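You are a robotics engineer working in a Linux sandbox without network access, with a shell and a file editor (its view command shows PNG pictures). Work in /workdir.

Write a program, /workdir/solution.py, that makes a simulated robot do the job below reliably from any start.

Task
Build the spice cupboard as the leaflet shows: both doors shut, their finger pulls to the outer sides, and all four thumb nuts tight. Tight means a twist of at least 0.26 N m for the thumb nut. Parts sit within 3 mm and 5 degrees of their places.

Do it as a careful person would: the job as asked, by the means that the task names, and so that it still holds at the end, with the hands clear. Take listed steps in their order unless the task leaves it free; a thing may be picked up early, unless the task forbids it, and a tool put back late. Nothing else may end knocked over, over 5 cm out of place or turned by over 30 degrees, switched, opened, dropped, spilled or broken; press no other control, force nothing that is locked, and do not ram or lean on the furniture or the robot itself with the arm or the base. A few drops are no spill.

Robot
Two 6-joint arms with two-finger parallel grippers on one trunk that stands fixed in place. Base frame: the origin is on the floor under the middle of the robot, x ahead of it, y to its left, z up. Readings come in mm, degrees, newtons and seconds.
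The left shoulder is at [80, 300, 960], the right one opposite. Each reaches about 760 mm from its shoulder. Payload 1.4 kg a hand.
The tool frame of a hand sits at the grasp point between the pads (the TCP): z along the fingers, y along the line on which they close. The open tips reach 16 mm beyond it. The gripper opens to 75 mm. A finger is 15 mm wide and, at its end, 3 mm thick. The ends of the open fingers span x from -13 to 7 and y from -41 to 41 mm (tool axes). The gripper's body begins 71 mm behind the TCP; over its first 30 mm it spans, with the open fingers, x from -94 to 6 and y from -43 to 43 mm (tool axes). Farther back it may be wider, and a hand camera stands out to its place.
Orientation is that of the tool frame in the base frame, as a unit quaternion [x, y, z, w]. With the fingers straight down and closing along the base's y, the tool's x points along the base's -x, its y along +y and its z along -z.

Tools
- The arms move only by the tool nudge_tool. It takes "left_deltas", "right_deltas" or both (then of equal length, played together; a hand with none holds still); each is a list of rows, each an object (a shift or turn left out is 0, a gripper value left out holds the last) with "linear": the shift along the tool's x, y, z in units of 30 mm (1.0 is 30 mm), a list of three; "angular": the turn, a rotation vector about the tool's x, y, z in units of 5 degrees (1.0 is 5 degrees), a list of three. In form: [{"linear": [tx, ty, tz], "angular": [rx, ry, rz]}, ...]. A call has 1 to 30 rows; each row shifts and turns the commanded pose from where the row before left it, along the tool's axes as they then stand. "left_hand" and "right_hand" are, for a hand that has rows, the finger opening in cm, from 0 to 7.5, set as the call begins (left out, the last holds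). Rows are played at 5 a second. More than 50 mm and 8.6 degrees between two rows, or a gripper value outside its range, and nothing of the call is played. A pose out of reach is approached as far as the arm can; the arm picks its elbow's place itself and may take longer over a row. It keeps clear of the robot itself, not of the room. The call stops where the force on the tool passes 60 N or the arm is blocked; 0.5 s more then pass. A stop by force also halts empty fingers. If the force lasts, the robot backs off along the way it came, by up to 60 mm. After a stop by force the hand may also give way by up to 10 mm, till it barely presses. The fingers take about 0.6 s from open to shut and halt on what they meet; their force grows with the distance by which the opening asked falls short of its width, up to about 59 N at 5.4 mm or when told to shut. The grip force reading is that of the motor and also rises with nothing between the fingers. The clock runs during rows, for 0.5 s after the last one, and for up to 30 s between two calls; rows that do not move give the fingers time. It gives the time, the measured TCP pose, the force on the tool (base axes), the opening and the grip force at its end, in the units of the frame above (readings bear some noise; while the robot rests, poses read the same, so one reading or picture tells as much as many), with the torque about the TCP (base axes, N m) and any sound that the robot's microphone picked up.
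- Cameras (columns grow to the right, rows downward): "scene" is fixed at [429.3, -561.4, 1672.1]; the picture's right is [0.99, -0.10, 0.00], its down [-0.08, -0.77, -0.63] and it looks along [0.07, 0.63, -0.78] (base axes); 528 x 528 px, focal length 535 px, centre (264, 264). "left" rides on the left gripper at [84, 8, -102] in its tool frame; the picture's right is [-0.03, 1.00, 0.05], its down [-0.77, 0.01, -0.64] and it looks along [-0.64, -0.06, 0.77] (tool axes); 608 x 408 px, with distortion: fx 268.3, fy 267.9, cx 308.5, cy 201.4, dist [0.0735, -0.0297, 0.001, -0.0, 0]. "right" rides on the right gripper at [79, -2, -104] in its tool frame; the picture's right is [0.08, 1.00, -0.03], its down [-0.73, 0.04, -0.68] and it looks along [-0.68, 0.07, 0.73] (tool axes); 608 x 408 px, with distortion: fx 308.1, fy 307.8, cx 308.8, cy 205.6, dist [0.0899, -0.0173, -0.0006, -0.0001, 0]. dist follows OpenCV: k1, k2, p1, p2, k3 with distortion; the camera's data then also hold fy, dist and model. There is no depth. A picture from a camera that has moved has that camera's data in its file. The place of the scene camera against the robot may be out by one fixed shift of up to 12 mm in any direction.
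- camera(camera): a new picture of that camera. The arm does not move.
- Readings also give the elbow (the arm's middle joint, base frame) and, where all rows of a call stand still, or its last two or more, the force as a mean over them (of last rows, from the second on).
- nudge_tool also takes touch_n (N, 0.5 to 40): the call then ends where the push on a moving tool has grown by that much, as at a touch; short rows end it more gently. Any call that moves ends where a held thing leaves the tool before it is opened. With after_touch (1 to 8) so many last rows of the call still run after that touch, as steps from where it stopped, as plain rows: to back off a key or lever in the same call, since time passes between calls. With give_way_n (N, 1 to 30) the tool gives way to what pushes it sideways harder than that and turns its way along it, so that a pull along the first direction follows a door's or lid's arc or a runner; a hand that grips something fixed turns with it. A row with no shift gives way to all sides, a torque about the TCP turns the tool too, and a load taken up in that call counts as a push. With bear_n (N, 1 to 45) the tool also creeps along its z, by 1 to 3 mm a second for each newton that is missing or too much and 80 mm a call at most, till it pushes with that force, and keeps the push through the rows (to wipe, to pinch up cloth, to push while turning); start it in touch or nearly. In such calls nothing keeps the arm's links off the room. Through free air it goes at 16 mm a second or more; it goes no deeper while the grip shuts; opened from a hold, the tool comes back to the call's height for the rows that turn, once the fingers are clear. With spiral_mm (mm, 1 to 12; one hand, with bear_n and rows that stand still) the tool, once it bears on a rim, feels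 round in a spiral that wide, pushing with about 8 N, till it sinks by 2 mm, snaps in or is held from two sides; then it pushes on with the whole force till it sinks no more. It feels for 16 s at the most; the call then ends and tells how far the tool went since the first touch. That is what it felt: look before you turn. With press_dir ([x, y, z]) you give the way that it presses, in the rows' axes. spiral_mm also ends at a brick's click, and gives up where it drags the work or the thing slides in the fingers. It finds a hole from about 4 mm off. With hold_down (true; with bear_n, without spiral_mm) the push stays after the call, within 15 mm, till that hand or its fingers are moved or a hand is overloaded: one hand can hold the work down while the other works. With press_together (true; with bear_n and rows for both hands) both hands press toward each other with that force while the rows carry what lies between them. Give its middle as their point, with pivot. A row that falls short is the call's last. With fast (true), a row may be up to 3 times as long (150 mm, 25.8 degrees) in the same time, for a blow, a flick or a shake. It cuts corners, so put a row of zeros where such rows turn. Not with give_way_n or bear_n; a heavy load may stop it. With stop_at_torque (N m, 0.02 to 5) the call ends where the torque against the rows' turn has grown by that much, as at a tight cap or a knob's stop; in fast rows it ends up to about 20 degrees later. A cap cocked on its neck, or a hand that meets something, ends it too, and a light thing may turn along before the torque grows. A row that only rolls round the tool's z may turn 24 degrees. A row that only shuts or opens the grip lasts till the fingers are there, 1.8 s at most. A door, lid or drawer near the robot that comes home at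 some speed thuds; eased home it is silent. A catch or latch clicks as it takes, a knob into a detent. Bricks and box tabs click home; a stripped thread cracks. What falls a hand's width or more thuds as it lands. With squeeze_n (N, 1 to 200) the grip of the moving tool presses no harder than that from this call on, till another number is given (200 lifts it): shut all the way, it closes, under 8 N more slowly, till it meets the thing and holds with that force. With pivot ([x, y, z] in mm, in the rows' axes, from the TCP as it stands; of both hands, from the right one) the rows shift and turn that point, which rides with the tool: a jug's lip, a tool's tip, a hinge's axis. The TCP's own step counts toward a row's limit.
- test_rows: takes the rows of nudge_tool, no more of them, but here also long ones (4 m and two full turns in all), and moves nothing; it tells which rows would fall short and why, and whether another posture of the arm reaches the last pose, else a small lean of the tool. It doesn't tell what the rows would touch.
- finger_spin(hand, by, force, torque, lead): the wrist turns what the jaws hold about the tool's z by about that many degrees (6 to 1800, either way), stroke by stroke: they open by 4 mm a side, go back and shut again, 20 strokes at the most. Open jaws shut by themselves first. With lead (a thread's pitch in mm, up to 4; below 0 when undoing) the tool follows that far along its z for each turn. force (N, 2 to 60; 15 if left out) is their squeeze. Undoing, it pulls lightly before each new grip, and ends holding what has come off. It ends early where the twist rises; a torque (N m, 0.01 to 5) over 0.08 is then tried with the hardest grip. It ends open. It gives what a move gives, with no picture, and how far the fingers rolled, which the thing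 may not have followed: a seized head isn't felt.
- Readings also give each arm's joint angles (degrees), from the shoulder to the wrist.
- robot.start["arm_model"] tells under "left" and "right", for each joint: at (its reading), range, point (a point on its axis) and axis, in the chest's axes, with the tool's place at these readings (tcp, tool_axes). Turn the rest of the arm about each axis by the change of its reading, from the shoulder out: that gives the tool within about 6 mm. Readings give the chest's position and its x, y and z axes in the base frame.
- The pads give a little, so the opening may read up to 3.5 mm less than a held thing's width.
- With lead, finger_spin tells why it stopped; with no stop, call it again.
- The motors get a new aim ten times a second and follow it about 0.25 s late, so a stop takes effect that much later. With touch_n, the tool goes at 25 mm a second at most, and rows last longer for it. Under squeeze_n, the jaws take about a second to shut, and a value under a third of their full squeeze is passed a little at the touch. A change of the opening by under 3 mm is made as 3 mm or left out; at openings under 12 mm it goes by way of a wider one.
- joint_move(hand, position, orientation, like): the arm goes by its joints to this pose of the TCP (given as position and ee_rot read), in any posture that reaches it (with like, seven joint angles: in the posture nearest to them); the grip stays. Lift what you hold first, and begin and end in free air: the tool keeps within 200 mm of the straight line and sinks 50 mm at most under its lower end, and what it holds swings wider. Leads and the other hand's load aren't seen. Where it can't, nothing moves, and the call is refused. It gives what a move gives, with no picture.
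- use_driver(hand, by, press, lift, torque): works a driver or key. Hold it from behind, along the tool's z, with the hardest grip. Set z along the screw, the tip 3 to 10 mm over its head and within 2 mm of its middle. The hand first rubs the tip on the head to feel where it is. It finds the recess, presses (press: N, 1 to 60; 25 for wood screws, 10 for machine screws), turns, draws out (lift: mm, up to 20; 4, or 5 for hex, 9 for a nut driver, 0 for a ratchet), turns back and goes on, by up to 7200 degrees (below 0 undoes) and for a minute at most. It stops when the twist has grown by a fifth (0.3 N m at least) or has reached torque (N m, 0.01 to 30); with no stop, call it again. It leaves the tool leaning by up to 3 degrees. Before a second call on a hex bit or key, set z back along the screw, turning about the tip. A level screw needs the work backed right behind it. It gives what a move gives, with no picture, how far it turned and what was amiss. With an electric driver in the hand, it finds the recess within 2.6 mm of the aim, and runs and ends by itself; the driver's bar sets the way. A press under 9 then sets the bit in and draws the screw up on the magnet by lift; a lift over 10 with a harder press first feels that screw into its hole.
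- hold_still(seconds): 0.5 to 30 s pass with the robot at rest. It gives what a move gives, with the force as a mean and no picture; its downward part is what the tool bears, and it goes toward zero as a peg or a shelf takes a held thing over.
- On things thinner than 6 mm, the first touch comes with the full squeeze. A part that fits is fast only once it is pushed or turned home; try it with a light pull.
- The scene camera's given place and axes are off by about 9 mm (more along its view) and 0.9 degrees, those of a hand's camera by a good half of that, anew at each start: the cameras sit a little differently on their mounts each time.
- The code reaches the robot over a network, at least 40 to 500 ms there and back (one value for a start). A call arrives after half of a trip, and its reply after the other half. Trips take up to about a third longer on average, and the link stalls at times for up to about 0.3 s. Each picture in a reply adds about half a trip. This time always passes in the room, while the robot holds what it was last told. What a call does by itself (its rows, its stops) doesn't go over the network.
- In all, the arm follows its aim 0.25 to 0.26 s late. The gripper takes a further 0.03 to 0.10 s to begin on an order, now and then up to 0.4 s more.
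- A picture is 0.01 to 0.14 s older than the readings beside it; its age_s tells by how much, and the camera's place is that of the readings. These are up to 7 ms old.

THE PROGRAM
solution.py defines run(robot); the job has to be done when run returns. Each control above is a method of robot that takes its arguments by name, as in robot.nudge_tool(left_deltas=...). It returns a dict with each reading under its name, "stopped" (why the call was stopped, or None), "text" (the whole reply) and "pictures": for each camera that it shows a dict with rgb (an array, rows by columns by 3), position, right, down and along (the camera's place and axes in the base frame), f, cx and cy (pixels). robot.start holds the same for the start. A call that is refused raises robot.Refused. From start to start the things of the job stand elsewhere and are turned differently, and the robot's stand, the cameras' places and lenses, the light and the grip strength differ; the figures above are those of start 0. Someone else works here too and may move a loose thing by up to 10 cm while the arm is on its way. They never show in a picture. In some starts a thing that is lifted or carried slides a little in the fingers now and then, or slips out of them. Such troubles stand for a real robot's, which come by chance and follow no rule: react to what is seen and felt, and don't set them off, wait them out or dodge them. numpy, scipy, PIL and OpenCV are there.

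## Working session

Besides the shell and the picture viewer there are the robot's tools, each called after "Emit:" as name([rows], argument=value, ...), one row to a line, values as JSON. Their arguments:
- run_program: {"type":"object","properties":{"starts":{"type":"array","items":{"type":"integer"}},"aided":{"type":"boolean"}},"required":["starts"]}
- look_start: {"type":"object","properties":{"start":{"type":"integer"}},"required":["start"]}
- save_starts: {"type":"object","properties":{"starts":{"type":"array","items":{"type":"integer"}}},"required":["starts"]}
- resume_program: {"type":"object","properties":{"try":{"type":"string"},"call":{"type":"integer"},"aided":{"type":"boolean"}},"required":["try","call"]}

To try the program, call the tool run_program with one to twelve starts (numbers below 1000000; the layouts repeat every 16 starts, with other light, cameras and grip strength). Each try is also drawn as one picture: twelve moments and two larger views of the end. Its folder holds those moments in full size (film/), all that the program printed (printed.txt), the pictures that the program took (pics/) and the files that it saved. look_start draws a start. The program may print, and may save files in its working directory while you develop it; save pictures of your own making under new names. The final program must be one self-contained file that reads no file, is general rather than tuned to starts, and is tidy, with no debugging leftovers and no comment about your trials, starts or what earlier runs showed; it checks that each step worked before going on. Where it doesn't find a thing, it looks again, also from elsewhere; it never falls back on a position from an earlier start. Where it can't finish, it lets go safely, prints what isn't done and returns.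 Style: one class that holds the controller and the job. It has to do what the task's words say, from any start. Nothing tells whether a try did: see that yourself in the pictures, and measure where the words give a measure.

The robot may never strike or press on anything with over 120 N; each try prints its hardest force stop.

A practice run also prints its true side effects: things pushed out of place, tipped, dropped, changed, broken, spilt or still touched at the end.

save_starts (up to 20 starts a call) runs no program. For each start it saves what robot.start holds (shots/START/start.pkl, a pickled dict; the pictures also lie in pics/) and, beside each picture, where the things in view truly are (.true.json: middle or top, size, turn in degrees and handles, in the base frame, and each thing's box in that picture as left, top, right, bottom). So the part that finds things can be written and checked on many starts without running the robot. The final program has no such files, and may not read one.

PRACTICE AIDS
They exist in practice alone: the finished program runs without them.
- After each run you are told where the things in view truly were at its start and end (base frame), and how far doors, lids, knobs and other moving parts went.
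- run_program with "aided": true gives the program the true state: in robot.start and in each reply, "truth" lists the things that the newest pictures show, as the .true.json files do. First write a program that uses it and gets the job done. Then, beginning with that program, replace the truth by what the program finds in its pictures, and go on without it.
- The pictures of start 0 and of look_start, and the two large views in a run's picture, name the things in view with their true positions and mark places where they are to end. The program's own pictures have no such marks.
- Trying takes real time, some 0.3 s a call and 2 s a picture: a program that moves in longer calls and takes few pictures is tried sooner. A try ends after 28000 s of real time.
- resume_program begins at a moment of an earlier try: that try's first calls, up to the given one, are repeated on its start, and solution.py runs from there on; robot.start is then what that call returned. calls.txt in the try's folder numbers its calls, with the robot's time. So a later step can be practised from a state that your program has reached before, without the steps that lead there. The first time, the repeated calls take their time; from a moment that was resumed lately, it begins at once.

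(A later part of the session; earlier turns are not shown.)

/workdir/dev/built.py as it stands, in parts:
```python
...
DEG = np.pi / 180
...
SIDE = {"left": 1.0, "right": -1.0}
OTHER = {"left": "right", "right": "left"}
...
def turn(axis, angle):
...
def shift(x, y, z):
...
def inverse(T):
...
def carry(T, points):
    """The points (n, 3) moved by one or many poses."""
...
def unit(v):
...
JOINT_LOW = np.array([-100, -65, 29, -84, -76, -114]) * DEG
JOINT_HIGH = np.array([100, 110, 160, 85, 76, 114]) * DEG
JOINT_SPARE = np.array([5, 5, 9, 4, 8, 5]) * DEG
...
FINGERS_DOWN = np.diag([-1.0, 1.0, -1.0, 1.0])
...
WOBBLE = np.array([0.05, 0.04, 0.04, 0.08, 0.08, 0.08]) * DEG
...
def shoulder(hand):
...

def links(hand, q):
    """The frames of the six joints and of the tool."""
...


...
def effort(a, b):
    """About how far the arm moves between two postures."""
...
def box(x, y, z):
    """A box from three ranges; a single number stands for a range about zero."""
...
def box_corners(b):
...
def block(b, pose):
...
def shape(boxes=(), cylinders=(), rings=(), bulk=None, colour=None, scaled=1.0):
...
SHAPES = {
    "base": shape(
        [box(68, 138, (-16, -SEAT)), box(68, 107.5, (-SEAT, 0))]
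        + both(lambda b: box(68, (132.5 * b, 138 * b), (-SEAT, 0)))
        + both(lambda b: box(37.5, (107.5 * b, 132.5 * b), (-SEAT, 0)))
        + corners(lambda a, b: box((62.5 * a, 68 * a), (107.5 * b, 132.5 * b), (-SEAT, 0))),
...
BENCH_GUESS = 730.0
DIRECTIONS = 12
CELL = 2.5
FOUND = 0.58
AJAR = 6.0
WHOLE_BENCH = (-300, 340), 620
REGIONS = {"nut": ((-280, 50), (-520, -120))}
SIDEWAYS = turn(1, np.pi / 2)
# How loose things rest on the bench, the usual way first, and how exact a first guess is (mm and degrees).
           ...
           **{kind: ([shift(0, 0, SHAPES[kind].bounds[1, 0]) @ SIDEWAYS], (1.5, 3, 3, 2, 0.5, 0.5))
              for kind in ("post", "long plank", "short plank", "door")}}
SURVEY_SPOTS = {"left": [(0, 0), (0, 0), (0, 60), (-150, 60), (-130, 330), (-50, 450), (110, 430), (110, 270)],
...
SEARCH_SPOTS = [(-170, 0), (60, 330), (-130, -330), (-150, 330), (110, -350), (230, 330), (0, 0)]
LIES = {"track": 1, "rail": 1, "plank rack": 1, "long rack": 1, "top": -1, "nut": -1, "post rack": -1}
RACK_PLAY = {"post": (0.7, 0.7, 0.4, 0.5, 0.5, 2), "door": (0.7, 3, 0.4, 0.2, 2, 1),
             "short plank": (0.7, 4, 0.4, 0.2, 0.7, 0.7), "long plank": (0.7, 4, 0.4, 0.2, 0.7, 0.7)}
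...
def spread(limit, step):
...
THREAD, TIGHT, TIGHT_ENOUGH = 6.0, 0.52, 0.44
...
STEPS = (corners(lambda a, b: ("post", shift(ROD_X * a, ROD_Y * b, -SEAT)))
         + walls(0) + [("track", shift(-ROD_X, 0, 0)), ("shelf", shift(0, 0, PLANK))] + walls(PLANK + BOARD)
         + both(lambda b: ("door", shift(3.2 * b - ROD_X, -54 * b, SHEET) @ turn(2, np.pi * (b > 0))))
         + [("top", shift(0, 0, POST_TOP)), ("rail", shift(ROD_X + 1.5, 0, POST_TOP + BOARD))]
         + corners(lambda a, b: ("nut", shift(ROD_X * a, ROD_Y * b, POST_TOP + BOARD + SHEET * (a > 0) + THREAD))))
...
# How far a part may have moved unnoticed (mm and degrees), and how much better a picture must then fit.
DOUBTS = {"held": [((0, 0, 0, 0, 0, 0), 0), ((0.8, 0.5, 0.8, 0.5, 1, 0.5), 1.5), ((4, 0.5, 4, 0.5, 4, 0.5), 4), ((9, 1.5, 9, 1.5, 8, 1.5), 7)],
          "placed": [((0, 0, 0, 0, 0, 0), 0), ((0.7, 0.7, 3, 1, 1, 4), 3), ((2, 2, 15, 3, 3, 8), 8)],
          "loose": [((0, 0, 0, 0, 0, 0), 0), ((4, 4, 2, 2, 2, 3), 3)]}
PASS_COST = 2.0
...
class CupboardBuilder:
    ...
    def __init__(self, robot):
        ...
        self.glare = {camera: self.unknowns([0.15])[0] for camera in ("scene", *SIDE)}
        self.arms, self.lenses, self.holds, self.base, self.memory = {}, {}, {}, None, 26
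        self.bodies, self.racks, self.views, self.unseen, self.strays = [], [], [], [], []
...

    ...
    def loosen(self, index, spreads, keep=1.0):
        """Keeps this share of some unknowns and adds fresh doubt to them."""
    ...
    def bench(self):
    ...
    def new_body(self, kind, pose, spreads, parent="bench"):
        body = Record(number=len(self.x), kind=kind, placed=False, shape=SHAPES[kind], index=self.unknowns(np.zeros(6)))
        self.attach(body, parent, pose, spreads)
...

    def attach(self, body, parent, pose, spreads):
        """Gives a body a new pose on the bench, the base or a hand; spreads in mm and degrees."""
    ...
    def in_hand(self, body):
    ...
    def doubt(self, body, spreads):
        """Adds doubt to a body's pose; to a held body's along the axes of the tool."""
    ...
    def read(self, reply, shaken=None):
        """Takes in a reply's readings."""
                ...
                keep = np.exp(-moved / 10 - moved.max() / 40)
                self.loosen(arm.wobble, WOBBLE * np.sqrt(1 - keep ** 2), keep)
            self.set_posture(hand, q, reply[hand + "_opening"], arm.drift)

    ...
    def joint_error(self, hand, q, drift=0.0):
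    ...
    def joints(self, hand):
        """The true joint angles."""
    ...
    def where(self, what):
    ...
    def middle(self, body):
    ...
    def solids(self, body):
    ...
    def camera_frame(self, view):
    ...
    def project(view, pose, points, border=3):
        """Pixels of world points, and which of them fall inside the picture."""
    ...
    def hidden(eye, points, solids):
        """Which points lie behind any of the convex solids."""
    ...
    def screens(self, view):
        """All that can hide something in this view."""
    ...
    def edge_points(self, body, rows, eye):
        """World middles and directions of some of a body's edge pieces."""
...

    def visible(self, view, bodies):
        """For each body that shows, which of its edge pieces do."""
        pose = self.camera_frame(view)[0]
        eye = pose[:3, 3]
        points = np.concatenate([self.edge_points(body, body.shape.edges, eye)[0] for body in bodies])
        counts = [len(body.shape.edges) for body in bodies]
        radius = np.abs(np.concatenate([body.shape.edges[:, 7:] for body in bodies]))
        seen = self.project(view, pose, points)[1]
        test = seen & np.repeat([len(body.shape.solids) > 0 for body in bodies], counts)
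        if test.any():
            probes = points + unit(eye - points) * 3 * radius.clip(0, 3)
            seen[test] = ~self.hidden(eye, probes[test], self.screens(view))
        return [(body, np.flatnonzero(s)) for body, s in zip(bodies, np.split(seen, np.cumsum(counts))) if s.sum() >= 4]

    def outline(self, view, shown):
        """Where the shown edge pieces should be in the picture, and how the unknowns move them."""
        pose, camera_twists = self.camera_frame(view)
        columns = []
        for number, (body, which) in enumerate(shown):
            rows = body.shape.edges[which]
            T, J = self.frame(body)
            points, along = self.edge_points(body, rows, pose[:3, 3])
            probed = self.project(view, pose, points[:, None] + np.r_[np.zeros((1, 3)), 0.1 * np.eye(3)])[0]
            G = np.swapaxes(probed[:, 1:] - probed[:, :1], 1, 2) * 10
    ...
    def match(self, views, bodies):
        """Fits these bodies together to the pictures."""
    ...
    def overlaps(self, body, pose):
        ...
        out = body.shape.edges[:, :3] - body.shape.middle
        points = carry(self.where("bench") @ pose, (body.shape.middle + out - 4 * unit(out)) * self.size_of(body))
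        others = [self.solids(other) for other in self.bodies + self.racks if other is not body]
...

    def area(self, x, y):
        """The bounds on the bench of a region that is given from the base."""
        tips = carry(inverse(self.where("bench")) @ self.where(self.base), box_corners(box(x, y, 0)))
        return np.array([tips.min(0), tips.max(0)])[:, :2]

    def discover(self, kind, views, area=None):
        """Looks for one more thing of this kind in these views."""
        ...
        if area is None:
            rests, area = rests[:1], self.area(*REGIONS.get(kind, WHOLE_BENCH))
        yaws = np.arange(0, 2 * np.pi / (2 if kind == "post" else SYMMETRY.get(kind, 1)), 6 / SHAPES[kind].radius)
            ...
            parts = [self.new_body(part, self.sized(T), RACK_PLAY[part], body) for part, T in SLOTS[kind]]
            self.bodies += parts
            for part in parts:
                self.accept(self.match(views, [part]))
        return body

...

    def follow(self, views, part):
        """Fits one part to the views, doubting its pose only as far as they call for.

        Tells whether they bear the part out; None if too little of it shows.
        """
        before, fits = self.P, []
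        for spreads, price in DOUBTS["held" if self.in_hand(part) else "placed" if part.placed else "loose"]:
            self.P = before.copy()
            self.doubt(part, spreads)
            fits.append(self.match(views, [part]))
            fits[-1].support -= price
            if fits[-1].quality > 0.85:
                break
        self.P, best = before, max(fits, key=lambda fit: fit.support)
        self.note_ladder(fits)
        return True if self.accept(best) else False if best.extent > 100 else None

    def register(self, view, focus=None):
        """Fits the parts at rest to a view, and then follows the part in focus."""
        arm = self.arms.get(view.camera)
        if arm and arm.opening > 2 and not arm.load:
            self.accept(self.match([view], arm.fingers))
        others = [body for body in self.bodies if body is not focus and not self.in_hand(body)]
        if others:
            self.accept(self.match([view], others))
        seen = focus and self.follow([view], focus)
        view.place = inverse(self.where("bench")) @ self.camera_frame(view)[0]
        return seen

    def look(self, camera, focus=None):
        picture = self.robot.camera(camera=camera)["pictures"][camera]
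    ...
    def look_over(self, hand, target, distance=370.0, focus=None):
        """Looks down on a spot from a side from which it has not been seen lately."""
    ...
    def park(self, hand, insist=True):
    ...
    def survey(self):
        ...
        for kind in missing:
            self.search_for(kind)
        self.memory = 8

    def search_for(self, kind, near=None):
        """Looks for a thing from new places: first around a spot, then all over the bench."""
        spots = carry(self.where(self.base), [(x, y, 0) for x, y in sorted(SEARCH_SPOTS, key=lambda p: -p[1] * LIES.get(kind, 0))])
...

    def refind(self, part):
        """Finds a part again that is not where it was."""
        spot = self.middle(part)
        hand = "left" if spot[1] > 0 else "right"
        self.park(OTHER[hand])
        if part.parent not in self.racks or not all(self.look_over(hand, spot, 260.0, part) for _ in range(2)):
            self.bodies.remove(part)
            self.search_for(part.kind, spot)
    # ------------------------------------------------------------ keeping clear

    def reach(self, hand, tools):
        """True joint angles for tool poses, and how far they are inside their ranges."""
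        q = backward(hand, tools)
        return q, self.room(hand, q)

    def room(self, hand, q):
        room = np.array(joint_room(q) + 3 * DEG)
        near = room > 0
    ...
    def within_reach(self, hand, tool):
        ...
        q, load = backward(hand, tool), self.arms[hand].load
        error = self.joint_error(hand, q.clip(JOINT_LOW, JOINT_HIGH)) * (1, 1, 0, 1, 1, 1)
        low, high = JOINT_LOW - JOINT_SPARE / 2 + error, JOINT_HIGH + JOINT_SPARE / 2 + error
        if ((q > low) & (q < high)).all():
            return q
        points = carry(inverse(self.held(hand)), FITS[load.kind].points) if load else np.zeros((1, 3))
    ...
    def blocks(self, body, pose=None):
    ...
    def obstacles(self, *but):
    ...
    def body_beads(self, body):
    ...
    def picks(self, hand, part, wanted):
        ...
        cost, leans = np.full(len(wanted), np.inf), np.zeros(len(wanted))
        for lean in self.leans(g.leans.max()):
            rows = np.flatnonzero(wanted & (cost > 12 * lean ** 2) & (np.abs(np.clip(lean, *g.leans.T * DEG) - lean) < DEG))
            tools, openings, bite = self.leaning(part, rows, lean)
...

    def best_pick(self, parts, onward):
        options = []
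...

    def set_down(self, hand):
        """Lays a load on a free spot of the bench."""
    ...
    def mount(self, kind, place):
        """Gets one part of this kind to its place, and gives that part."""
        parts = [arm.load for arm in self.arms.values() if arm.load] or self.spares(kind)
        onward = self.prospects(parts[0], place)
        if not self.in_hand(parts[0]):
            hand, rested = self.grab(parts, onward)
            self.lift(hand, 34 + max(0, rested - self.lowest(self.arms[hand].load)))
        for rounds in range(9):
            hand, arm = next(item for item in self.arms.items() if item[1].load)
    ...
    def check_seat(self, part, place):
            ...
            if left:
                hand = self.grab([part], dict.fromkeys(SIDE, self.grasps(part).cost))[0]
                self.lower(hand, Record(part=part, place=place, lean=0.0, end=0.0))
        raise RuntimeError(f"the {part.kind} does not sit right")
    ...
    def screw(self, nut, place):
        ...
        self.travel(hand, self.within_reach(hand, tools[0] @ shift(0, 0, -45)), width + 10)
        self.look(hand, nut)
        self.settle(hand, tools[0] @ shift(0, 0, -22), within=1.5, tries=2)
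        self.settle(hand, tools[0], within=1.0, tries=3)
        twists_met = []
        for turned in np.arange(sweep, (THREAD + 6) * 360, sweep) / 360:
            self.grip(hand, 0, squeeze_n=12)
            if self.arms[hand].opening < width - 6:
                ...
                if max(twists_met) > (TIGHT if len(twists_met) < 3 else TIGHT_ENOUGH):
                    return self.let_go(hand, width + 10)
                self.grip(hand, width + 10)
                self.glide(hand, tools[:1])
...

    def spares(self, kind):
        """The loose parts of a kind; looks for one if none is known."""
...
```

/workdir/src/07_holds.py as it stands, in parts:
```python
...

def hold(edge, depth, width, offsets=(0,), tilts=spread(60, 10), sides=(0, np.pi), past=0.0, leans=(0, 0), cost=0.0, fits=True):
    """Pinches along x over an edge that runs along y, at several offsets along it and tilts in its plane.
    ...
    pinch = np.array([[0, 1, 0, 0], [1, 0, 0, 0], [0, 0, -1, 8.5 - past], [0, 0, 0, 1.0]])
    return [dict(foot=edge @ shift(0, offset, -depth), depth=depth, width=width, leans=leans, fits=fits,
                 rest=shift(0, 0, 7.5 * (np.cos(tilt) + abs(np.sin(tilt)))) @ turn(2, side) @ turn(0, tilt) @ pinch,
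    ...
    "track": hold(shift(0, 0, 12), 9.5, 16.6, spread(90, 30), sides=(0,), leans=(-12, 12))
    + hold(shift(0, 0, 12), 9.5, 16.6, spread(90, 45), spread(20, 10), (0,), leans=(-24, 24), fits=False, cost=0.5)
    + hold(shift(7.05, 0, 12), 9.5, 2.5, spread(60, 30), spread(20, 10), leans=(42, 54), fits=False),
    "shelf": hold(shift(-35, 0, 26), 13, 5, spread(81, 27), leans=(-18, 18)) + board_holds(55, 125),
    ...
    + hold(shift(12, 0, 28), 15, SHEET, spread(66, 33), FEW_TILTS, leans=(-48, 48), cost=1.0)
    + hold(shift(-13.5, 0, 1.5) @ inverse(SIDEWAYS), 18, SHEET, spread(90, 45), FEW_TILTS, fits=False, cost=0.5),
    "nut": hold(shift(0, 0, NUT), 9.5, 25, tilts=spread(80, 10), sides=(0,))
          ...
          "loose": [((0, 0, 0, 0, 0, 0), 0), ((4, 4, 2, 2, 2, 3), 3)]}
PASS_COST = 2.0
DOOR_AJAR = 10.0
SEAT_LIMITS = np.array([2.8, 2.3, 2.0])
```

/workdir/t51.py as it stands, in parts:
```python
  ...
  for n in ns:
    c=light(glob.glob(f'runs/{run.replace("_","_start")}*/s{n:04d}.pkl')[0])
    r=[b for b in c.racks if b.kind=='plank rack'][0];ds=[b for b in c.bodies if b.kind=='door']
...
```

```bash
cd /workdir && cat > t57.py <<'E'
from t56 import *
for run,h in (('019_95','right'),('019_87','left')):
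    dat=data(run,h);c,x,r=fit(h,dat,(0,8,1e-6));D,q=dat[:2];print(run,x[18:21],D[0]['x'][24:27],D[-1]['x'][24:27],'rms',r.std(0))
    for d,e in zip(D,r):
        if d['q'][2]<48*DEG and (run=='019_95' or d['q'][2]<36*DEG):print(d['n'],(d['q']/DEG).round(),'res',e.round(1),'run',(d['T']@inverse(d['cam'])-d['est']@inverse(d['cam']))[:3,3].round(1),round(d['qual'],2))
E
python3 t57.py | sed 's/  */ /g'
```

```text
019_95 [18.17 -1. -3.36] [18.1 -1.19 -2.41] [18.16 -0.46 -3.37] rms [0.9 1.04 0.68]
813 [22. 45. 48. 51. 27. 38.] res [-1.1 -0.2 -0.4] run [-0.3 -0.1 -0.2] 0.7
865 [18. 45. 47. 57. 33. 50.] res [ 0.4 -0.5 0.4] run [ 0.3 -0. -0. ] 0.66
1094 [33. 43. 42. 76. 15. 47.] res [ 1.2 -1.4 -0.1] run [ 0.8 -0. -0.2] 0.91
1105 [33. 47. 40. 83. 11. 87.] res [ 1.8 0.1 -0.7] run [ 0.1 0.4 -1.6] 0.74
1120 [33. 46. 42. 83. 12. 87.] res [ 1.4 -0. -0.9] run [-0. 0.3 -1.4] 0.73
1130 [33. 47. 41. 83. 10. 88.] res [ 0.6 1.1 -1.2] run [-0.6 1.8 -1.4] 0.75
1140 [31. 48. 46. 82. 5. 88.] res [-0.8 -0.2 -1. ] run [-0.7 -0. -0.6] 0.76
019_87 [-6.92 -3.6 -1.65] [-8.43 -2.68 1.81] [-7.49 -3.11 -0.61] rms [1.06 1.41 1.12]
235 [-15. 52. 28. 71. -38. -71.] res [ 1.1 -1.3 -0.4] run [ 0.8 -1.8 -0.2] 0.86
549 [-17. 66. 25. 59. -55. -73.] res [ 2. 2.4 -2.1] run [ 0.4 -0.1 0.2] 0.74
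604 [-23. 55. 16. 79. 6. 17.] res [ 0.4 -0.6 3.5] run [-3. -7.2 8.5] 0.87
618 [-23. 57. 14. 80. 7. 17.] res [ 1. -1.5 4.2] run [-2.4 -8.4 8.7] 0.86
625 [-23. 58. 15. 79. 7. 17.] res [ 1.2 -2. 4.8] run [-2.4 -9.4 8.4] 0.82
641 [-23. 55. 17. 78. 8. 17.] res [0.1 0.5 1.8] run [-3.8 -4.8 3.2] 0.88
653 [-23. 55. 18. 77. 7. 18.] res [ 1.4 0.5 -0.8] run [-1.3 -5. 1.3] 0.85
660 [-23. 55. 19. 78. 9. 17.] res [ 0.9 -0.2 -0.9] run [-1.1 -5.2 1. ] 0.84
673 [-23. 57. 15. 79. 8. 16.] res [-0.5 -1.1 3.8] run [-5. -7.5 3.8] 0.85
691 [-23. 55. 19. 77. 7. 16.] res [ 0.6 0.5 -2.3] run [-1.8 -4.8 0.2] 0.81
818 [-16. 59. 31. 80. -51. -73.] res [ 0.3 0.2 -1.5] run [-0.2 -0.5 -0.2] 0.78
1383 [-32. 58. 26. 88. 37. 77.] res [ 0.4 0. -0.2] run [0.3 0.1 0. ] 0.74
```

```bash
cd /workdir && cp -r src src_v4 && cat > t58.py <<'E'
from t40 import *
for run,ns in (('019_81',(536,539)),('019_88',(514,516)),('019_90',(308,)),('019_95',(1105,1130))):
  for n in ns:
    c=light(glob.glob(f'runs/{run.replace("_","_start")}*/s{n:04d}.pkl')[0]);print(run,n,[(round(f.quality,2),round(f.extent),round(f.support,1)) for f in c.ladder])
E
python3 t58.py | sed 's/np.float64//g'; grep -h "look.*\*" runs/019*/log.txt | awk '{k=$6; if($7=="plank")k=k" "$7; for(i=7;i<=NF;i++) if($i~/\*/) print k,$i}' | sort | uniq -c | tr '\n' ';' | sed 's/  */ /g'; cat t47.py t37.py
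```

```text
019_81 536 [((0.72), 673, (2.5)), ((1.0), 678, (6.7))]
019_81 539 [((0.67), 858, (0.7)), ((1.0), 890, (8.4))]
019_88 514 [((0.7), 668, (1.8)), ((1.0), 675, (7.4))]
019_88 516 [((0.76), 771, (3.5)), ((0.99), 799, (8.1))]
019_90 308 [((0.4), 1870, (0.1)), ((0.9), 1986, (9.1))]
019_95 1105 [((0.37), 173, (-0.3)), ((0.94), 168, (1.0))]
019_95 1130 [((0.23), 173, (-1.1)), ((0.71), 166, (-0.8)), ((1.0), 172, (-3.5))]
 8 door *; 11 long plank *; 1 long plank **; 3 nut *; 23 post *; 2 post **; 3 rail *; 1 shelf *; 27 short plank *; 5 short plank **; 2 short plank ***; 4 top *; 1 top **; 11 track *;"""replay of held episodes with the present matcher"""
import sys;sys.path.insert(0,'dev')
from replay import *
from t40 import light
V='-v' in sys.argv;IM=[];CY=int(os.environ.get('CY',220))
def err(c,s,part):
    m=c.middle(part);t=sorted(s.truth(part.kind),key=lambda t:np.linalg.norm(t[0]-m))[:1]
    if not t or np.linalg.norm(t[0][0]-m)>40:return None
    return m-t[0][0]
def episodes(run):
    eps=[];last=None
    for f in sorted(glob.glob(f'runs/{run.replace("_","_start")}*/s[01]*.pkl')):
        s=light(f);key=next(((h,a.load.number) for h,a in s.arms.items() if a.load),None)
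        if key and key!=last:eps.append([])
        if key:eps[-1].append(f)
        last=key
    return eps
for run in [a for a in sys.argv[1:] if '_' in a]:
    ef=f'v/eps{run}.pkl'
    if not os.path.exists(ef):pickle.dump(episodes(run),open(ef,'wb'))
    only=[int(a) for a in sys.argv[1:] if a.isdigit()];tot=[]
    for ep in pickle.load(open(ef,'rb')):
        if only and int(ep[0][-8:-4]) not in only:continue
        c=load(ep[0]);c.say=c.dump=lambda *a:0;hand=next(h for h in SIDE if c.arms[h].load);part=c.arms[hand].load
        if part.kind in('top','rail','track') and run<'019':continue
        c.attach(part,hand,part.pose,np.zeros(6));c.doubt(part,(1,.3,1,.7,1.5,.7));o=[];bad=False
        for f in ep[:8]:
            s=light(f);v=s.views[-1];G=v.given
            c.read(s.reply)
            for h in SIDE:c.set_posture(h,*v.arms[h])
            p=dict(rgb=cv2.imdecode(v.rgb,1),f=v.focal[0],fy=v.focal[1],cx=v.centre[0]+.5,cy=v.centre[1]+.5,dist=v.lens,position=G[:3,3],right=G[:3,0],down=G[:3,1],along=G[:3,2])
            c.robot=Record(camera=lambda camera:dict(pictures={camera:p}),n=0)
            if 'p%d'%s.robot.n in sys.argv:
                w=c.prepare(v.camera,p);IM.extend(draw(c,w,b,z=2.2,crop=(304,CY,220),gamma=.8) for b in([],[part]));save(IM,nc=4)
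            if v.camera==hand:c.doubt(part,np.multiply(SLIP,.08))
            if os.environ.get('OWN')=='0':
                if v.camera==hand:c.follow=lambda *a:Record(quality=0,extent=0)
                else:
                    vars(c).pop('follow',0);c.match=lambda vs,b:Dev.match(c,vs[:1],b)
                c.ladder=[Record(support=0,quality=0,extent=0)]
            g=c.look(v.camera,part);a,b=err(s,s,s.arms[hand].load),err(c,s,part)
            if a is None or b is None:continue
            nw=''.join(o).count('W')
            if v.camera!=hand and nw in(1,2) and len(ep)>6:tot.append((a,b))
            a,b=np.linalg.norm(a),np.linalg.norm(b);bad|=b>3.5 and v.camera!=hand
            k=int(np.argmax([x.support for x in c.ladder]))
            o.append('%s%s%.0f>%.0f'%('o' if v.camera==hand else 'W','*'*k,a,b))
            if V:print(s.robot.n,o[-1],g,' | '.join('%.2f/%d %.1f'%(x.quality,x.extent,x.support) for x in c.ladder),c.x[part.index]/[1,1,1,DEG,DEG,DEG],err(c,s,part))
        if bad or '**' in ''.join(o):print(run,int(ep[0][-8:-4]),part.kind,*o,flush=True)
    tot=np.array(tot);tot=np.linalg.norm(tot-np.median(tot,0),axis=2);print(run,len(tot),'median',np.median(tot,0),'mean',tot.mean(0),'>2',(tot>2).sum(0),flush=True)
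import sys;sys.path.insert(0,'dev')
from fake import *
from t24 import world
for n in map(int,sys.argv[1:]):
    c=faked(world(n));c.strays=[];c.target=.5;t=time.process_time();log=[];c.say=lambda *a:log.append(a)
    for a in c.arms.values():a.firm=False
    try:
        for i,(kind,place) in enumerate(STEPS):c.carry_out(Record(kind=kind,place=place,part=None))
    except RuntimeError as e:print('FAIL',i,kind,e)
    print(n,'cpu %.0f sim %.0f calls %d looks %d'%(time.process_time()-t,c.reply['time_s'],c.robot.n,c.looks),[str(a[1]) for a in log if a[0]=='TROUBLE'],sum(a[0]=='PASS' for a in log),[(a[1][0],a[2],round(a[3])) for a in log if a[0]=='SCREW'],flush=True)
```

```bash
cd /workdir && cat > e1.py <<'E'
import sys;sys.path.insert(0,'dev')
from ed import *
# --- arm near full stretch
sub('''                self.loosen(arm.wobble, WOBBLE * np.sqrt(1 - keep ** 2), keep)''',
'''                stretch = max(1, 10 - (q[2] + min(0, self.joint_error(hand, q)[2])) / (4 * DEG))
                self.loosen(arm.wobble, WOBBLE * stretch * np.sqrt(1 - keep ** 2), keep)''')
sub('''        error = self.joint_error(hand, q.clip(JOINT_LOW, JOINT_HIGH)) * (1, 1, 0, 1, 1, 1)
        low, high = JOINT_LOW - JOINT_SPARE / 2 + error, JOINT_HIGH + JOINT_SPARE / 2 + error
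''','''        error = self.joint_error(hand, q.clip(JOINT_LOW, JOINT_HIGH))
        low = JOINT_LOW - JOINT_SPARE * (0.5, 0.5, 0.2, 0.5, 0.5, 0.5) + error.clip(-1.5 * DEG)
        high = JOINT_HIGH + JOINT_SPARE / 2 + error.clip(None, 1.5 * DEG)
''')
# --- grazing edges
put('visible','''
    def visible(self, view, bodies):
        """For each body that shows, which of its edge pieces do; not those that are seen along a face."""
        pose = self.camera_frame(view)[0]
        eye = pose[:3, 3]
        points = np.concatenate([self.edge_points(body, body.shape.edges, eye)[0] for body in bodies])
        counts = [len(body.shape.edges) for body in bodies]
        radius = np.abs(np.concatenate([body.shape.edges[:, 7:] for body in bodies]))
        probes = points + unit(eye - points) * 3 * radius.clip(0, 3)
        seen = self.project(view, pose, points)[1]
        test = seen & np.repeat([len(body.shape.solids) > 0 for body in bodies], counts)
        if test.any():
            seen[test] = ~self.hidden(eye, probes[test], self.screens(view))
        shown = []
        for body, first, count in zip(bodies, np.cumsum([0] + counts), counts):
            which = np.flatnonzero(seen[first:first + count])
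            if len(which) and body.kind in SLABS:
                for side in (GRAZING, -GRAZING):
                    aside = self.where(body)[:3, 0] * side * np.linalg.norm(probes[first] - eye)
                    which = which[~self.hidden(eye + aside, probes[first + which], self.solids(body) + (0, 0, 0, 0.05))]
            shown += [(body, which)] * (len(which) >= 4)
        return shown
''')
sub('''DIRECTIONS = 12
''','''DIRECTIONS = 12
SLABS, GRAZING = ("door", "long plank", "short plank"), 5 * DEG
''')
# --- finding
sub('''(body.shape.middle + out - 4 * unit(out))''','''(body.shape.middle + out - out.clip(-5, 5))''')
sub('''    def area(self, x, y):
        """The bounds on the bench of a region that is given from the base."""
        tips = carry(inverse(self.where("bench")) @ self.where(self.base), box_corners(box(x, y, 0)))
''','''    def area(self, kind):
        """The bounds on the bench within which things of this kind are laid out."""
        holders = [rack for rack in self.racks if (kind, rack.kind) == ("nut", "post rack")]
        tips = self.blocks(holders[0])[0][1] if holders else carry(self.where(self.base), box_corners(WHOLE_BENCH))
''')
sub('self.area(*REGIONS.get(kind, WHOLE_BENCH))','self.area(kind)')
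sub('''WHOLE_BENCH = (-300, 340), 620
REGIONS = {"nut": ((-280, 50), (-520, -120))}
''','''WHOLE_BENCH = box((-300, 340), 620, 0)
''')
sub('for kind in ("post", "long plank", "short plank", "door")}}','for kind in ("post", "long plank", "short plank")}}')
sub('''            self.bodies += parts
            for part in parts:
''','''            self.bodies += parts
            for part in parts:
                part.slot = body, part.pose
''')
sub('placed=False, shape=SHAPES[kind]','placed=False, slot=None, shape=SHAPES[kind]')
put('follow','''
    def follow(self, views, part):
        """Fits one part to the views, doubting its pose only as far as they call for.

        Tells whether they bear the part out; None if too little of it shows.
        """
        state = "held" if self.in_hand(part) else "placed" if part.placed else "loose" if part.parent == "bench" else "racked"
        before, fits = self.P, []
        for spreads, price in [(np.zeros(6), 0)] + DOUBTS[state]:
            self.P = before.copy()
            self.doubt(part, spreads)
            fits.append(self.match(views, [part]))
            fits[-1].support -= price
            if fits[-1].quality > 0.85:
                break
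        self.P, best = before, max(fits, key=lambda fit: fit.support)
        self.note_ladder(fits)
        return True if self.accept(best) else False if best.extent > 100 else None

    def match_widely(self, views, bodies, index, spreads):
        """Like match; but if the fit is poor, some unknowns may be further off than was thought."""
        fit, before = self.match(views, bodies), self.P
        if fit.extent < 300 or fit.quality > 0.65:
            return fit
        self.P = before.copy()
        self.loosen(index, spreads)
        wider, self.P = self.match(views, bodies), before
        self.say('WIDER', '%.2f %.2f' % (fit.quality, wider.quality))
        return wider if wider.quality > max(0.65, fit.quality + 0.15) else fit
''')
sub('''DOUBTS = {"held": [((0, 0, 0, 0, 0, 0), 0), ((0.8''','''DOUBTS = {"held": [((0.8''')
sub('''"placed": [((0, 0, 0, 0, 0, 0), 0), ''','''"placed": [''')
sub('''"loose": [((0, 0, 0, 0, 0, 0), 0), ((4, 4, 2, 2, 2, 3), 3)]}''','''"loose": [((4, 4, 2, 1, 1, 3), 3)], "racked": [((2, 4, 1, 0.2, 0.3, 1.5), 3)]}''')
sub('''            self.accept(self.match([view], others))
''','''            self.accept(self.match_widely([view], others, arm.wobble, 8 * WOBBLE) if arm else self.match([view], others))
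''')
put('refind','''
    def refind(self, part):
        """Finds a part again that is not where it was: in its rack, which may have moved, or else on the bench."""
        if part.slot:
            rack = part.slot[0]
            spot = self.middle(part)
            self.attach(part, *part.slot, RACK_PLAY[part.kind])
            views, racked = self.look_around(self.middle(part)), [body for body in self.bodies if body.parent is rack]
            for far in (1, 4):
                self.accept(self.match_widely(views, racked + [rack], rack.index, np.array([10, 10, 0, 0, 0, 3 * DEG]) * far))
            if self.follow(views, part) and self.match(views, [part]).quality > 0.65:
                return
        else:
            spot = self.middle(part)
        self.bodies.remove(part)
        self.search_for(part.kind, spot)
'''.replace('''        if part.slot:
            rack = part.slot[0]
            spot = self.middle(part)
''','''        spot = self.middle(part)
        if part.slot:
            rack = part.slot[0]
''').replace('''        else:
            spot = self.middle(part)
''',''))
put('search_for','''
    def look_around(self, spot):
        """Three new views of a spot on the bench."""
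        self.park(OTHER[nearer_hand(spot)])
        for _ in range(3):
            self.look_over(nearer_hand(spot), np.r_[spot[:2], self.bench], 300.0)
        return self.fixed(self.views[-3:])

    def search_for(self, kind, near=None):
        """Looks for a thing from new places: first around a spot, then all over the bench."""
        spots = carry(self.where(self.base), [(x, y, 0) for x, y in sorted(SEARCH_SPOTS, key=lambda p: -p[1] * LIES.get(kind, 0))])
        for spot in [near] * (near is not None) + [self.area(kind).mean(0)] * (kind == "nut") + list(spots):
            body = self.discover(kind, self.look_around(spot), spot[:2] + np.array([[-210], [210]]))
            if body:
                return body
        raise RuntimeError(f"no {kind} was found")
''')
sub('''def links(hand, q):''','''def nearer_hand(spot):
    return "left" if spot[1] > 0 else "right"


def links(hand, q):''')
sub('''        self.memory = 8
''','''        self.memory = 8
        footprints = [tips[:, :2] for body in self.bodies + self.racks if body.kind != "leaflet" for _, tips in self.blocks(body)]
        self.bench_edges = ConvexHull(np.concatenate(footprints)).equations
''')
sub('self.arms, self.lenses, self.holds, self.base, self.memory = {}, {}, {}, None, 26','self.arms, self.lenses, self.holds, self.base, self.bench_edges, self.memory = {}, {}, {}, None, None, 26')
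# --- planning and handling
put('best_pick','''
    def best_pick(self, parts, onward=None):
        """The cheapest way to take one of these parts, given what each grasp costs from then on."""
        options, onward = [], onward or dict.fromkeys(SIDE, self.grasps(parts[0]).cost)
        for hand, part in itertools.product(SIDE, parts):
            picking, leans = self.picks(hand, part, onward[hand] < np.inf)
            x, y, _ = self.middle(part)
            total = picking + onward[hand] + abs(y) / 1000 - x / 50 * (part.kind == "long plank")
            k = total.argmin()
            sure = total[k] < np.inf and self.leaning(part, k, leans[k])[2] > 5
            options.append(Record(cost=total[k], hand=hand, part=part, k=k, lean=leans[k], sure=sure))
        return min(options, key=lambda option: option.cost + 10 * (not option.sure))
''')
put('grab','''
    def grab(self, plan):
        self.say('PLAN', plan.part.kind, plan.hand, plan.cost, plan.k, plan.lean / DEG)
        if plan.cost == np.inf:
            self.miss(plan.part, "is out of reach")
        self.make_way(plan.hand, self.leaning(plan.part, plan.k, plan.lean)[0] @ shift(0, 0, (-70, 0)))
        if not plan.part.placed:
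            self.doubt(plan.part, (2, 2, 0.5, 0.3, 0.3, 1))
        self.take(plan.hand, plan.part, plan.k, plan.lean)

    def pick_up(self, plan):
        rested = self.lowest(plan.part)
        self.grab(plan)
        self.lift(plan.hand, 34 + max(0, rested - self.lowest(plan.part)))
''')
put('set_down','''
    def set_down(self, hand, keep_free=()):
        """Lays a load on a free spot among the other things, where there is sure to be bench."""
        arm, part = self.arms[hand], self.arms[hand].load
        x, y, yaw = self.rng.uniform((220, -650, -np.pi), (720, 650, np.pi), (12000, 3)).T
        tips, lies = box_corners(part.shape.bounds * self.scale), part.kind in RACK_PLAY
        rests = turn(1, lies * self.rng.choice((-0.5, 0.5), len(x)) * np.pi)
        poses = shift(x, y, self.bench + 3 - carry(rests, tips)[..., 2].min(1)) @ turn(2, yaw) @ rests
        inner = carry(poses, 0.6 * tips + 0.4 * tips.mean(0))[..., :2]
        tools = poses[(inner @ self.bench_edges[:, :2].T + self.bench_edges[:, 2]).max((1, 2)) < 0] @ self.held(hand)
        q, room = self.reach(hand, tools)
        tools, q, (bench, *things) = tools[room > 3 * DEG], q[room > 3 * DEG], self.obstacles()
        gap = self.clearance(hand, q, arm.opening + 14, things + list(keep_free), part)
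        gap[self.clearance(hand, q, arm.opening + 14, [bench]) < 2] = 0
        self.say('SET DOWN', len(gap), (gap > 3).sum(), gap.max(initial=0))
        for k in sorted(np.flatnonzero(gap > 3), key=lambda k: effort(q[k], self.joints(hand)) / 200 - gap[k])[:5]:
            self.make_way(hand, tools[[k]])
            if self.travel(hand, self.within_reach(hand, shift(0, 0, 30) @ tools[k]), insist=False):
                self.settle(hand, shift(0, 0, 8) @ tools[k], within=2.0, tries=2)
                self.settle(hand, shift(0, 0, -3) @ tools[k], within=1.5, tries=2)
                self.attach(part, "bench", inverse(self.where("bench")) @ self.where(part), np.full(6, 2.0))
                return self.let_go(hand, arm.opening + 10)
        raise RuntimeError(f"there is no room to lay the {part.kind} down")

    def lane(self, part):
        """Shifts that slide a far part toward the nearer shoulder, clear of all but loose parts."""
        spot, T, balls = self.middle(part), self.where(part), self.body_beads(part)
        out = (spot - shoulder(nearer_hand(spot)))[:2]
        fixed, lanes = self.obstacles(*self.loose_parts())[1:], []
        for angle in np.arctan2(*out[::-1]) + spread(30, 10) * DEG:
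            pulls = np.outer(np.arange(0, 300, 15), (-np.cos(angle), -np.sin(angle)))
            far = np.linalg.norm(out + pulls, axis=1)
            gap = self.gap(balls, shift(*pulls.T, 0) @ T, fixed)
            count = max(1, np.cumprod((far > HANDY) & (gap >= min(15, gap[0]))).sum())
            lanes.append((far[count - 1] + 8 * count, shift(*pulls[:count].T, 0)))
        return min(lanes, key=lambda lane: lane[0])[1]

    def drag(self, part, lane):
        """Presses the shut fingertips on a part and slides it along the lane."""
        T, hand, leans = self.where(part), nearer_hand(self.middle(part)), np.arange(24, 70, 6) * DEG
        top = T @ shift(0, 0, part.shape.bulk[0, 1, 2] * self.scale + 3) @ turn(2, np.pi * (T[:3, 0] @ lane[-1, :3, 3] > 0))
        ways = []
        for roll in (np.pi / 2, -np.pi / 2):
            tools = lane[:, None] @ top @ turn(1, -leans) @ turn(2, roll) @ FINGERS_DOWN @ shift(0, 0, -16)
            tried = shift(0, 0, (0, 35)) @ tools.reshape(-1, 1, 4, 4)
            cost = self.strain(hand, tried, np.zeros(len(tried)), self.obstacles(part)).reshape(len(lane), -1) + leans ** 2
            count = np.cumprod(cost.min(1) < np.inf).sum()
            ways.append((cost.min(1)[:count].sum() - 9 * count, tools[np.arange(count), cost.argmin(1)[:count]]))
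        tools = min(ways, key=lambda way: way[0])[1]
        self.say('DRAG', lane[-1, :3, 3], np.arccos(-tools[:, 2, 2]) / DEG)
        if len(tools) > 1:
            self.make_way(hand, tools)
            self.travel(hand, self.within_reach(hand, shift(0, 0, 35) @ tools[0]), 0)
            if self.look(hand, part) is not False:
                self.settle(hand, shift(0, 0, 5) @ self.where(part) @ inverse(T) @ tools[0], within=2.0, tries=3)
                self.glide(hand, shift(0, 0, -12) @ self.where(part) @ inverse(T) @ tools, stride=7, tremble=0.4)
                self.lift(hand, 50)
                part.pose = lane[len(tools) - 1] @ part.pose
        self.refind(part)

    def make_room(self, part):
        """Lays away what is too near a loose part, or else drags it nearer. Tells whether there was anything to do."""
        lane = self.lane(part)
        swept = [b for T in lane @ self.where(part) for b in self.blocks(part, T)]
        for other in self.loose_parts():
            if other is not part and self.gap(self.body_beads(other), self.where(other)[None], swept, 60.0)[0] < 45:
                plan = self.best_pick([other])
                if plan.sure:
                    self.pick_up(plan)
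                    margin = box(48, 48, 0) + part.shape.bounds * self.scale
                    self.set_down(plan.hand, [block(margin, T) for T in lane @ self.where(part)])
                    return True
                lane = lane[:np.cumprod(self.gap(self.body_beads(part), lane @ self.where(part), self.blocks(other)) > 24).sum()]
        if len(lane) > 1:
            self.drag(part, lane)
        return len(lane) > 1

    def fetch(self, kind, place):
        """Has a part of this kind in a hand. Gives what each grasp of it costs from there to its place."""
        for hand, arm in self.arms.items():
            if arm.load and arm.load.kind != kind:
                self.set_down(hand)
        onward = self.prospects(self.spares(kind)[0], place)
        if not any(arm.load for arm in self.arms.values()):
            for left in range(4, -1, -1):
                plan = self.best_pick(self.spares(kind), onward)
                if plan.sure or plan.part.parent != "bench" or not (left and self.make_room(plan.part)):
                    break
            self.pick_up(plan)
        return onward
''')
sub('''        parts = [arm.load for arm in self.arms.values() if arm.load] or self.spares(kind)
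        onward = self.prospects(parts[0], place)
        if not self.in_hand(parts[0]):
            hand, rested = self.grab(parts, onward)
            self.lift(hand, 34 + max(0, rested - self.lowest(self.arms[hand].load)))
''','''        onward = self.fetch(kind, place)
''')
sub('''                hand = self.grab([part], dict.fromkeys(SIDE, self.grasps(part).cost))[0]
                self.lower(hand, Record(''','''                plan = self.best_pick([part])
                self.grab(plan)
                self.lower(plan.hand, Record(''')
sub('''    def spares(self, kind):''','''    def loose_parts(self):
        return [body for body in self.bodies if body.parent == "bench" and not body.placed]

    def spares(self, kind):''')
# --- screwing
sub('''        self.look(hand, nut)
        self.settle(hand, tools[0] @ shift(0, 0, -22), within=1.5, tries=2)
        self.settle(hand, tools[0], within=1.0, tries=3)
        twists_met = []
        for turned in np.arange(sweep, (THREAD + 6) * 360, sweep) / 360:
''','''        for back in (32, 19):
            self.look(hand, nut)
            self.settle(hand, tools[0] @ shift(0, 0, -back), within=1.5, tries=3)
        there, twists_met = self.settle(hand, tools[0], within=1.0, tries=3) < 4, []
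        for turned in np.arange(sweep, (THREAD + 6) * 360 * there, sweep) / 360:
''')
sub('''                    return self.let_go(hand, width + 10)
''','''                    self.seat(nut, shift(0, 0, -THREAD) @ place)
                    return self.let_go(hand, width + 10)
''')
E
python3 e1.py && cat dev/off.py | head -20 && cat > t59.py <<'E'
"""dry run of the track step"""
import sys;sys.path.insert(0,'dev')
from fake import *
from t45 import upto
ims=[]
def plan(c,im,th):
    px=lambda p:np.c_[(780-p[:,1])*.4,(1000-p[:,0])*.4].astype(np.int32)
    for b in c.racks+c.bodies:
        for _,t in c.blocks(b):cv2.polylines(im,[cv2.convexHull(px(t))],True,{'track':(255,0,0),'rail':(0,150,0)}.get(b.kind,(0,0,0)),th if b.kind in('track','rail') else 1)
for n in map(int,sys.argv[1:]):
    c=faked(upto(n,7));c.strays=[];log=[];c.say=lambda *a:a[0] in('PLAN','DRAG','SET DOWN','TROUBLE') and print('  ',*a)
    for b in c.bodies:b.slot=None
    c.bench_edges=ConvexHull(np.concatenate([t[:,:2] for b in c.bodies+c.racks if b.kind!='leaflet' for _,t in c.blocks(b)])).equations
    c.refind=lambda p:0;print(n);im=np.full((330,480,3),255,np.uint8);plan(c,im,1);pu=c.pick_up
    def pick(p):
        if p.part.kind=='track':plan(c,im,2)
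        pu(p)
    c.pick_up=pick
    try:
        c.fetch('track',STEPS[7][1]);r=c.spares('rail');p=c.best_pick(r);print('   rail later',p.cost,p.lean/DEG)
    except RuntimeError as e:print('FAIL',e)
    cv2.putText(im,str(n),(4,18),0,.6,(0,0,0));ims.append(im)
save(ims,nc=4)
E
time python3 t59.py 2 3 10 8 1 6 7 5
```

```text
import os;os.environ.setdefault('OPENBLAS_NUM_THREADS','1')
import glob,pickle,time,sys,types
import numpy as np,cv2
cv2.setNumThreads(1)
np.set_printoptions(precision=2,suppress=True,linewidth=200)
_s=''.join(open(f).read() for f in sorted(glob.glob('/workdir/src/*.py')))
if not os.path.exists('/workdir/dev/built.py') or open('/workdir/dev/built.py').read()!=_s:
    open(f'/workdir/dev/built{os.getpid()}','w').write(_s);os.replace(f'/workdir/dev/built{os.getpid()}','/workdir/dev/built.py')
sys.path.insert(0,'/workdir/dev');sys.dont_write_bytecode=True
import built
from built import *
KIND={'short plank':'short plank','long plank':'long plank','double track':'track','notched shelf':'shelf','cabinet top':'top','sliding door':'door','corner post':'post','hanging rail':'rail','thumb nut':'nut'}
def draw(c,view,bodies=None,z=2,crop=None,gamma=1):
    im=cv2.resize(255*(view.rgb/255)**gamma,None,fx=z,fy=z,interpolation=cv2.INTER_CUBIC).clip(0,255).astype(np.uint8)
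    sh=c.visible(view,bodies or c.bodies) if bodies!=[] else None
    if sh:
        e=c.outline(view,sh);off=c.measure(view,e,.8)[0]
        for p,s,o in zip(e.pixels,e.span,off):
            a,b=[tuple(int(v) for v in ((p+k*s*.45+.5)*z-.5)*16) for k in(-1,1)]
            cv2.line(im,a,b,(0,255,0) if abs(o)<.8 else (255,0,0),1,cv2.LINE_AA,4)
2
   PLAN track left 15.414334297352932 312 42.0
   rail later 1.0106463112850903 -12.0
3Traceback (most recent call last):
  File "/workdir/t59.py", line 20, in <module>
    c.fetch('track',STEPS[7][1]);r=c.spares('rail');p=c.best_pick(r);print('   rail later',p.cost,p.lean/DEG)
    ~~~~~~~^^^^^^^^^^^^^^^^^^^^^
  File "/workdir/dev/built.py", line 1862, in fetch
    if plan.sure or plan.part.parent != "bench" or not (left and self.make_room(plan.part)):
                                                                 ~~~~~~~~~~~~~~^^^^^^^^^^^
  File "/workdir/dev/built.py", line 1838, in make_room
    lane = self.lane(part)
  File "/workdir/dev/built.py", line 1809, in lane
    count = max(1, np.cumprod((far > HANDY) & (gap >= min(15, gap[0]))).sum())
                                     ^^^^^
NameError: name 'HANDY' is not defined. Did you mean: 'HAND'?

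real	0m8.383s
user	0m8.196s
sys	0m0.180s
```

```bash
cd /workdir && python3 - <<'E'
import sys;sys.path.insert(0,'dev')
from ed import *
sub(''', fits=False, cost=0.5)
    + hold(shift(7.05, 0, 12), 9.5, 2.5, spread(60, 30), spread(20, 10), leans=(42, 54), fits=False),''',''', fits=False, cost=0.5),''')
sub('''PASS_COST = 2.0
''','''PASS_COST = 2.0
HANDY = 545.0
''')
import re
p='src/07_holds.py';s=open(p).read();s=re.sub(r'leans=\(-(\d+), \d+\)',r'lean=\1',s).replace('leans=(0, 0)','lean=0').replace('leans=leans','lean=lean');open(p,'w').write(s)
sub('self.leans(g.leans.max())','self.leans(g.lean.max())')
sub('(np.abs(np.clip(lean, *g.leans.T * DEG) - lean) < DEG)','(abs(lean) / DEG < g.lean + 1)')
E
time python3 t59.py 2 3 10 8 1 6 7 5
```

```text
2
   PLAN rail left 1.0106463112850903 44 -12.0
   SET DOWN 1362 6 10.31109619140625
   DRAG [-118.19  -20.74    0.  ] []
   DRAG [-118.19  -20.74    0.  ] []
   DRAG [-118.19  -20.74    0.  ] []
   PLAN track left 17.013335854252865 211 24.0
   rail later 0.30262171826481654 0.0
3
   PLAN rail left 1.7178056615618902 45 -18.0
   SET DOWN 1186 2 4.825927734375
   DRAG [-179.23  -16.61    0.  ] [54. 48. 42. 42. 36. 30. 30. 24. 24. 24. 24. 24. 24.]
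   PLAN track left 4.2146277145492865 161 -6.0
   rail later 0.24050350422241018 0.0
10
   PLAN rail left 2.7553788017613647 45 -24.0
   SET DOWN 728 0 0.0
FAIL there is no room to lay the rail down
8
   PLAN rail left 4.261873605168275 32 -29.999999999999996
   SET DOWN 718 0 0.0
FAIL there is no room to lay the rail down
1
   PLAN track left 2.899971701136758 16 -6.0
   rail later 1.7151183387847966 -18.0
6
   PLAN track left 2.979664601635637 131 6.0
   rail later 2.837818425907383 -24.0
7
   PLAN track left 5.4415810192249285 170 6.0
   rail later 8.128848884538458 42.0
5
   PLAN track left 8.461470391988192 122 0.0
   rail later 0.8062117975214192 0.0
real	0m37.981s
user	0m37.719s
sys	0m0.232s
```

View /workdir/v/a.png

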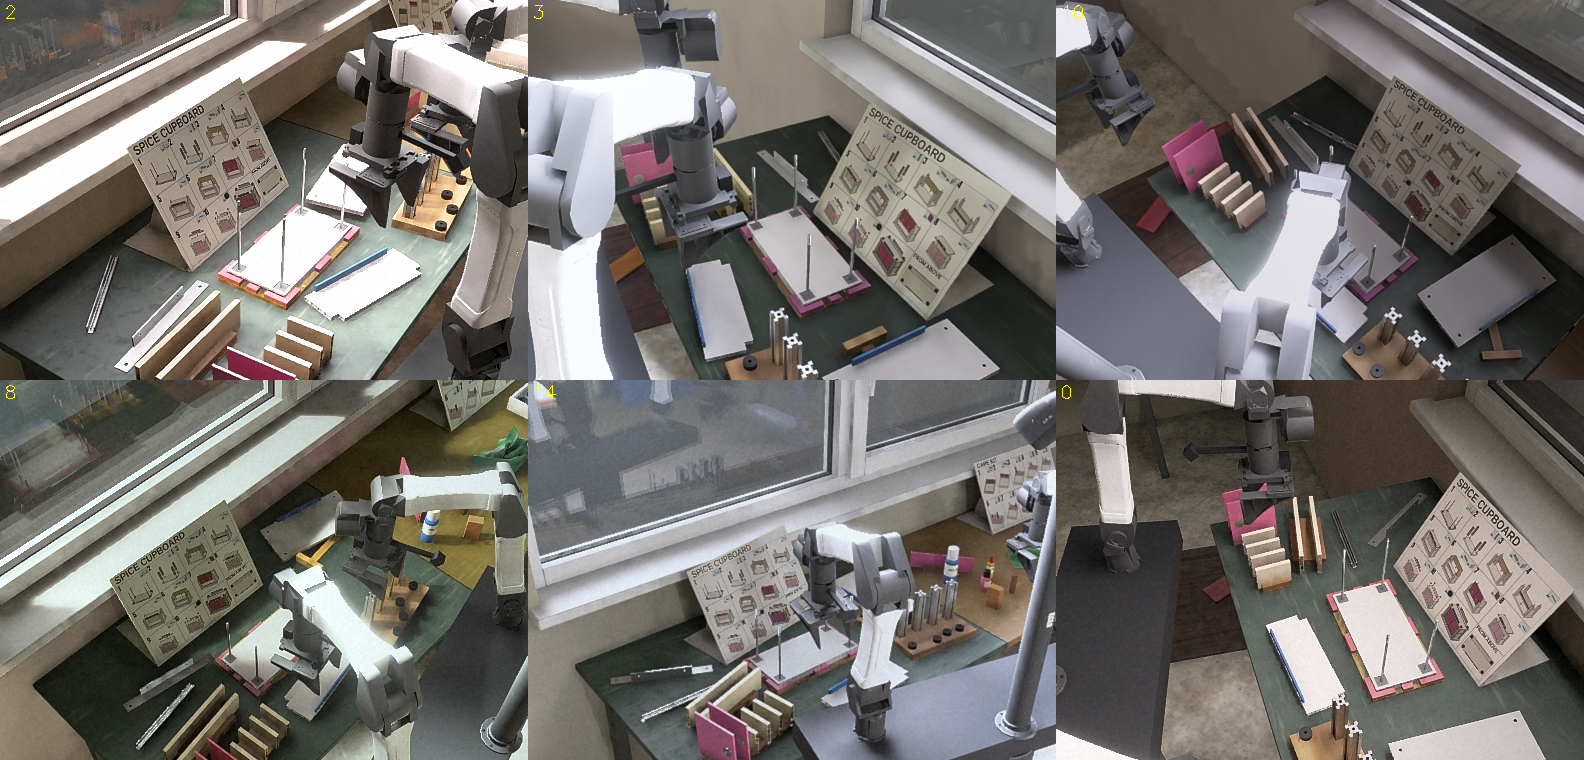

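```bash
cd /workdir && python3 - <<'E'
import cv2,glob,numpy as np
ims=[]
for n in (2,3,10,8,14,0):
    f=sorted(glob.glob(f'shots/{n}/pics/*scene*.png')+glob.glob(f'shots/{n}/*scene*.png'))[0];im=cv2.imread(f)[20:400];cv2.putText(im,str(n),(4,18),0,.6,(0,255,255));ims.append(im)
cv2.imwrite('v/a.png',np.vstack([np.hstack(ims[:3]),np.hstack(ims[3:])]))
E
```

```text
(no output)
```

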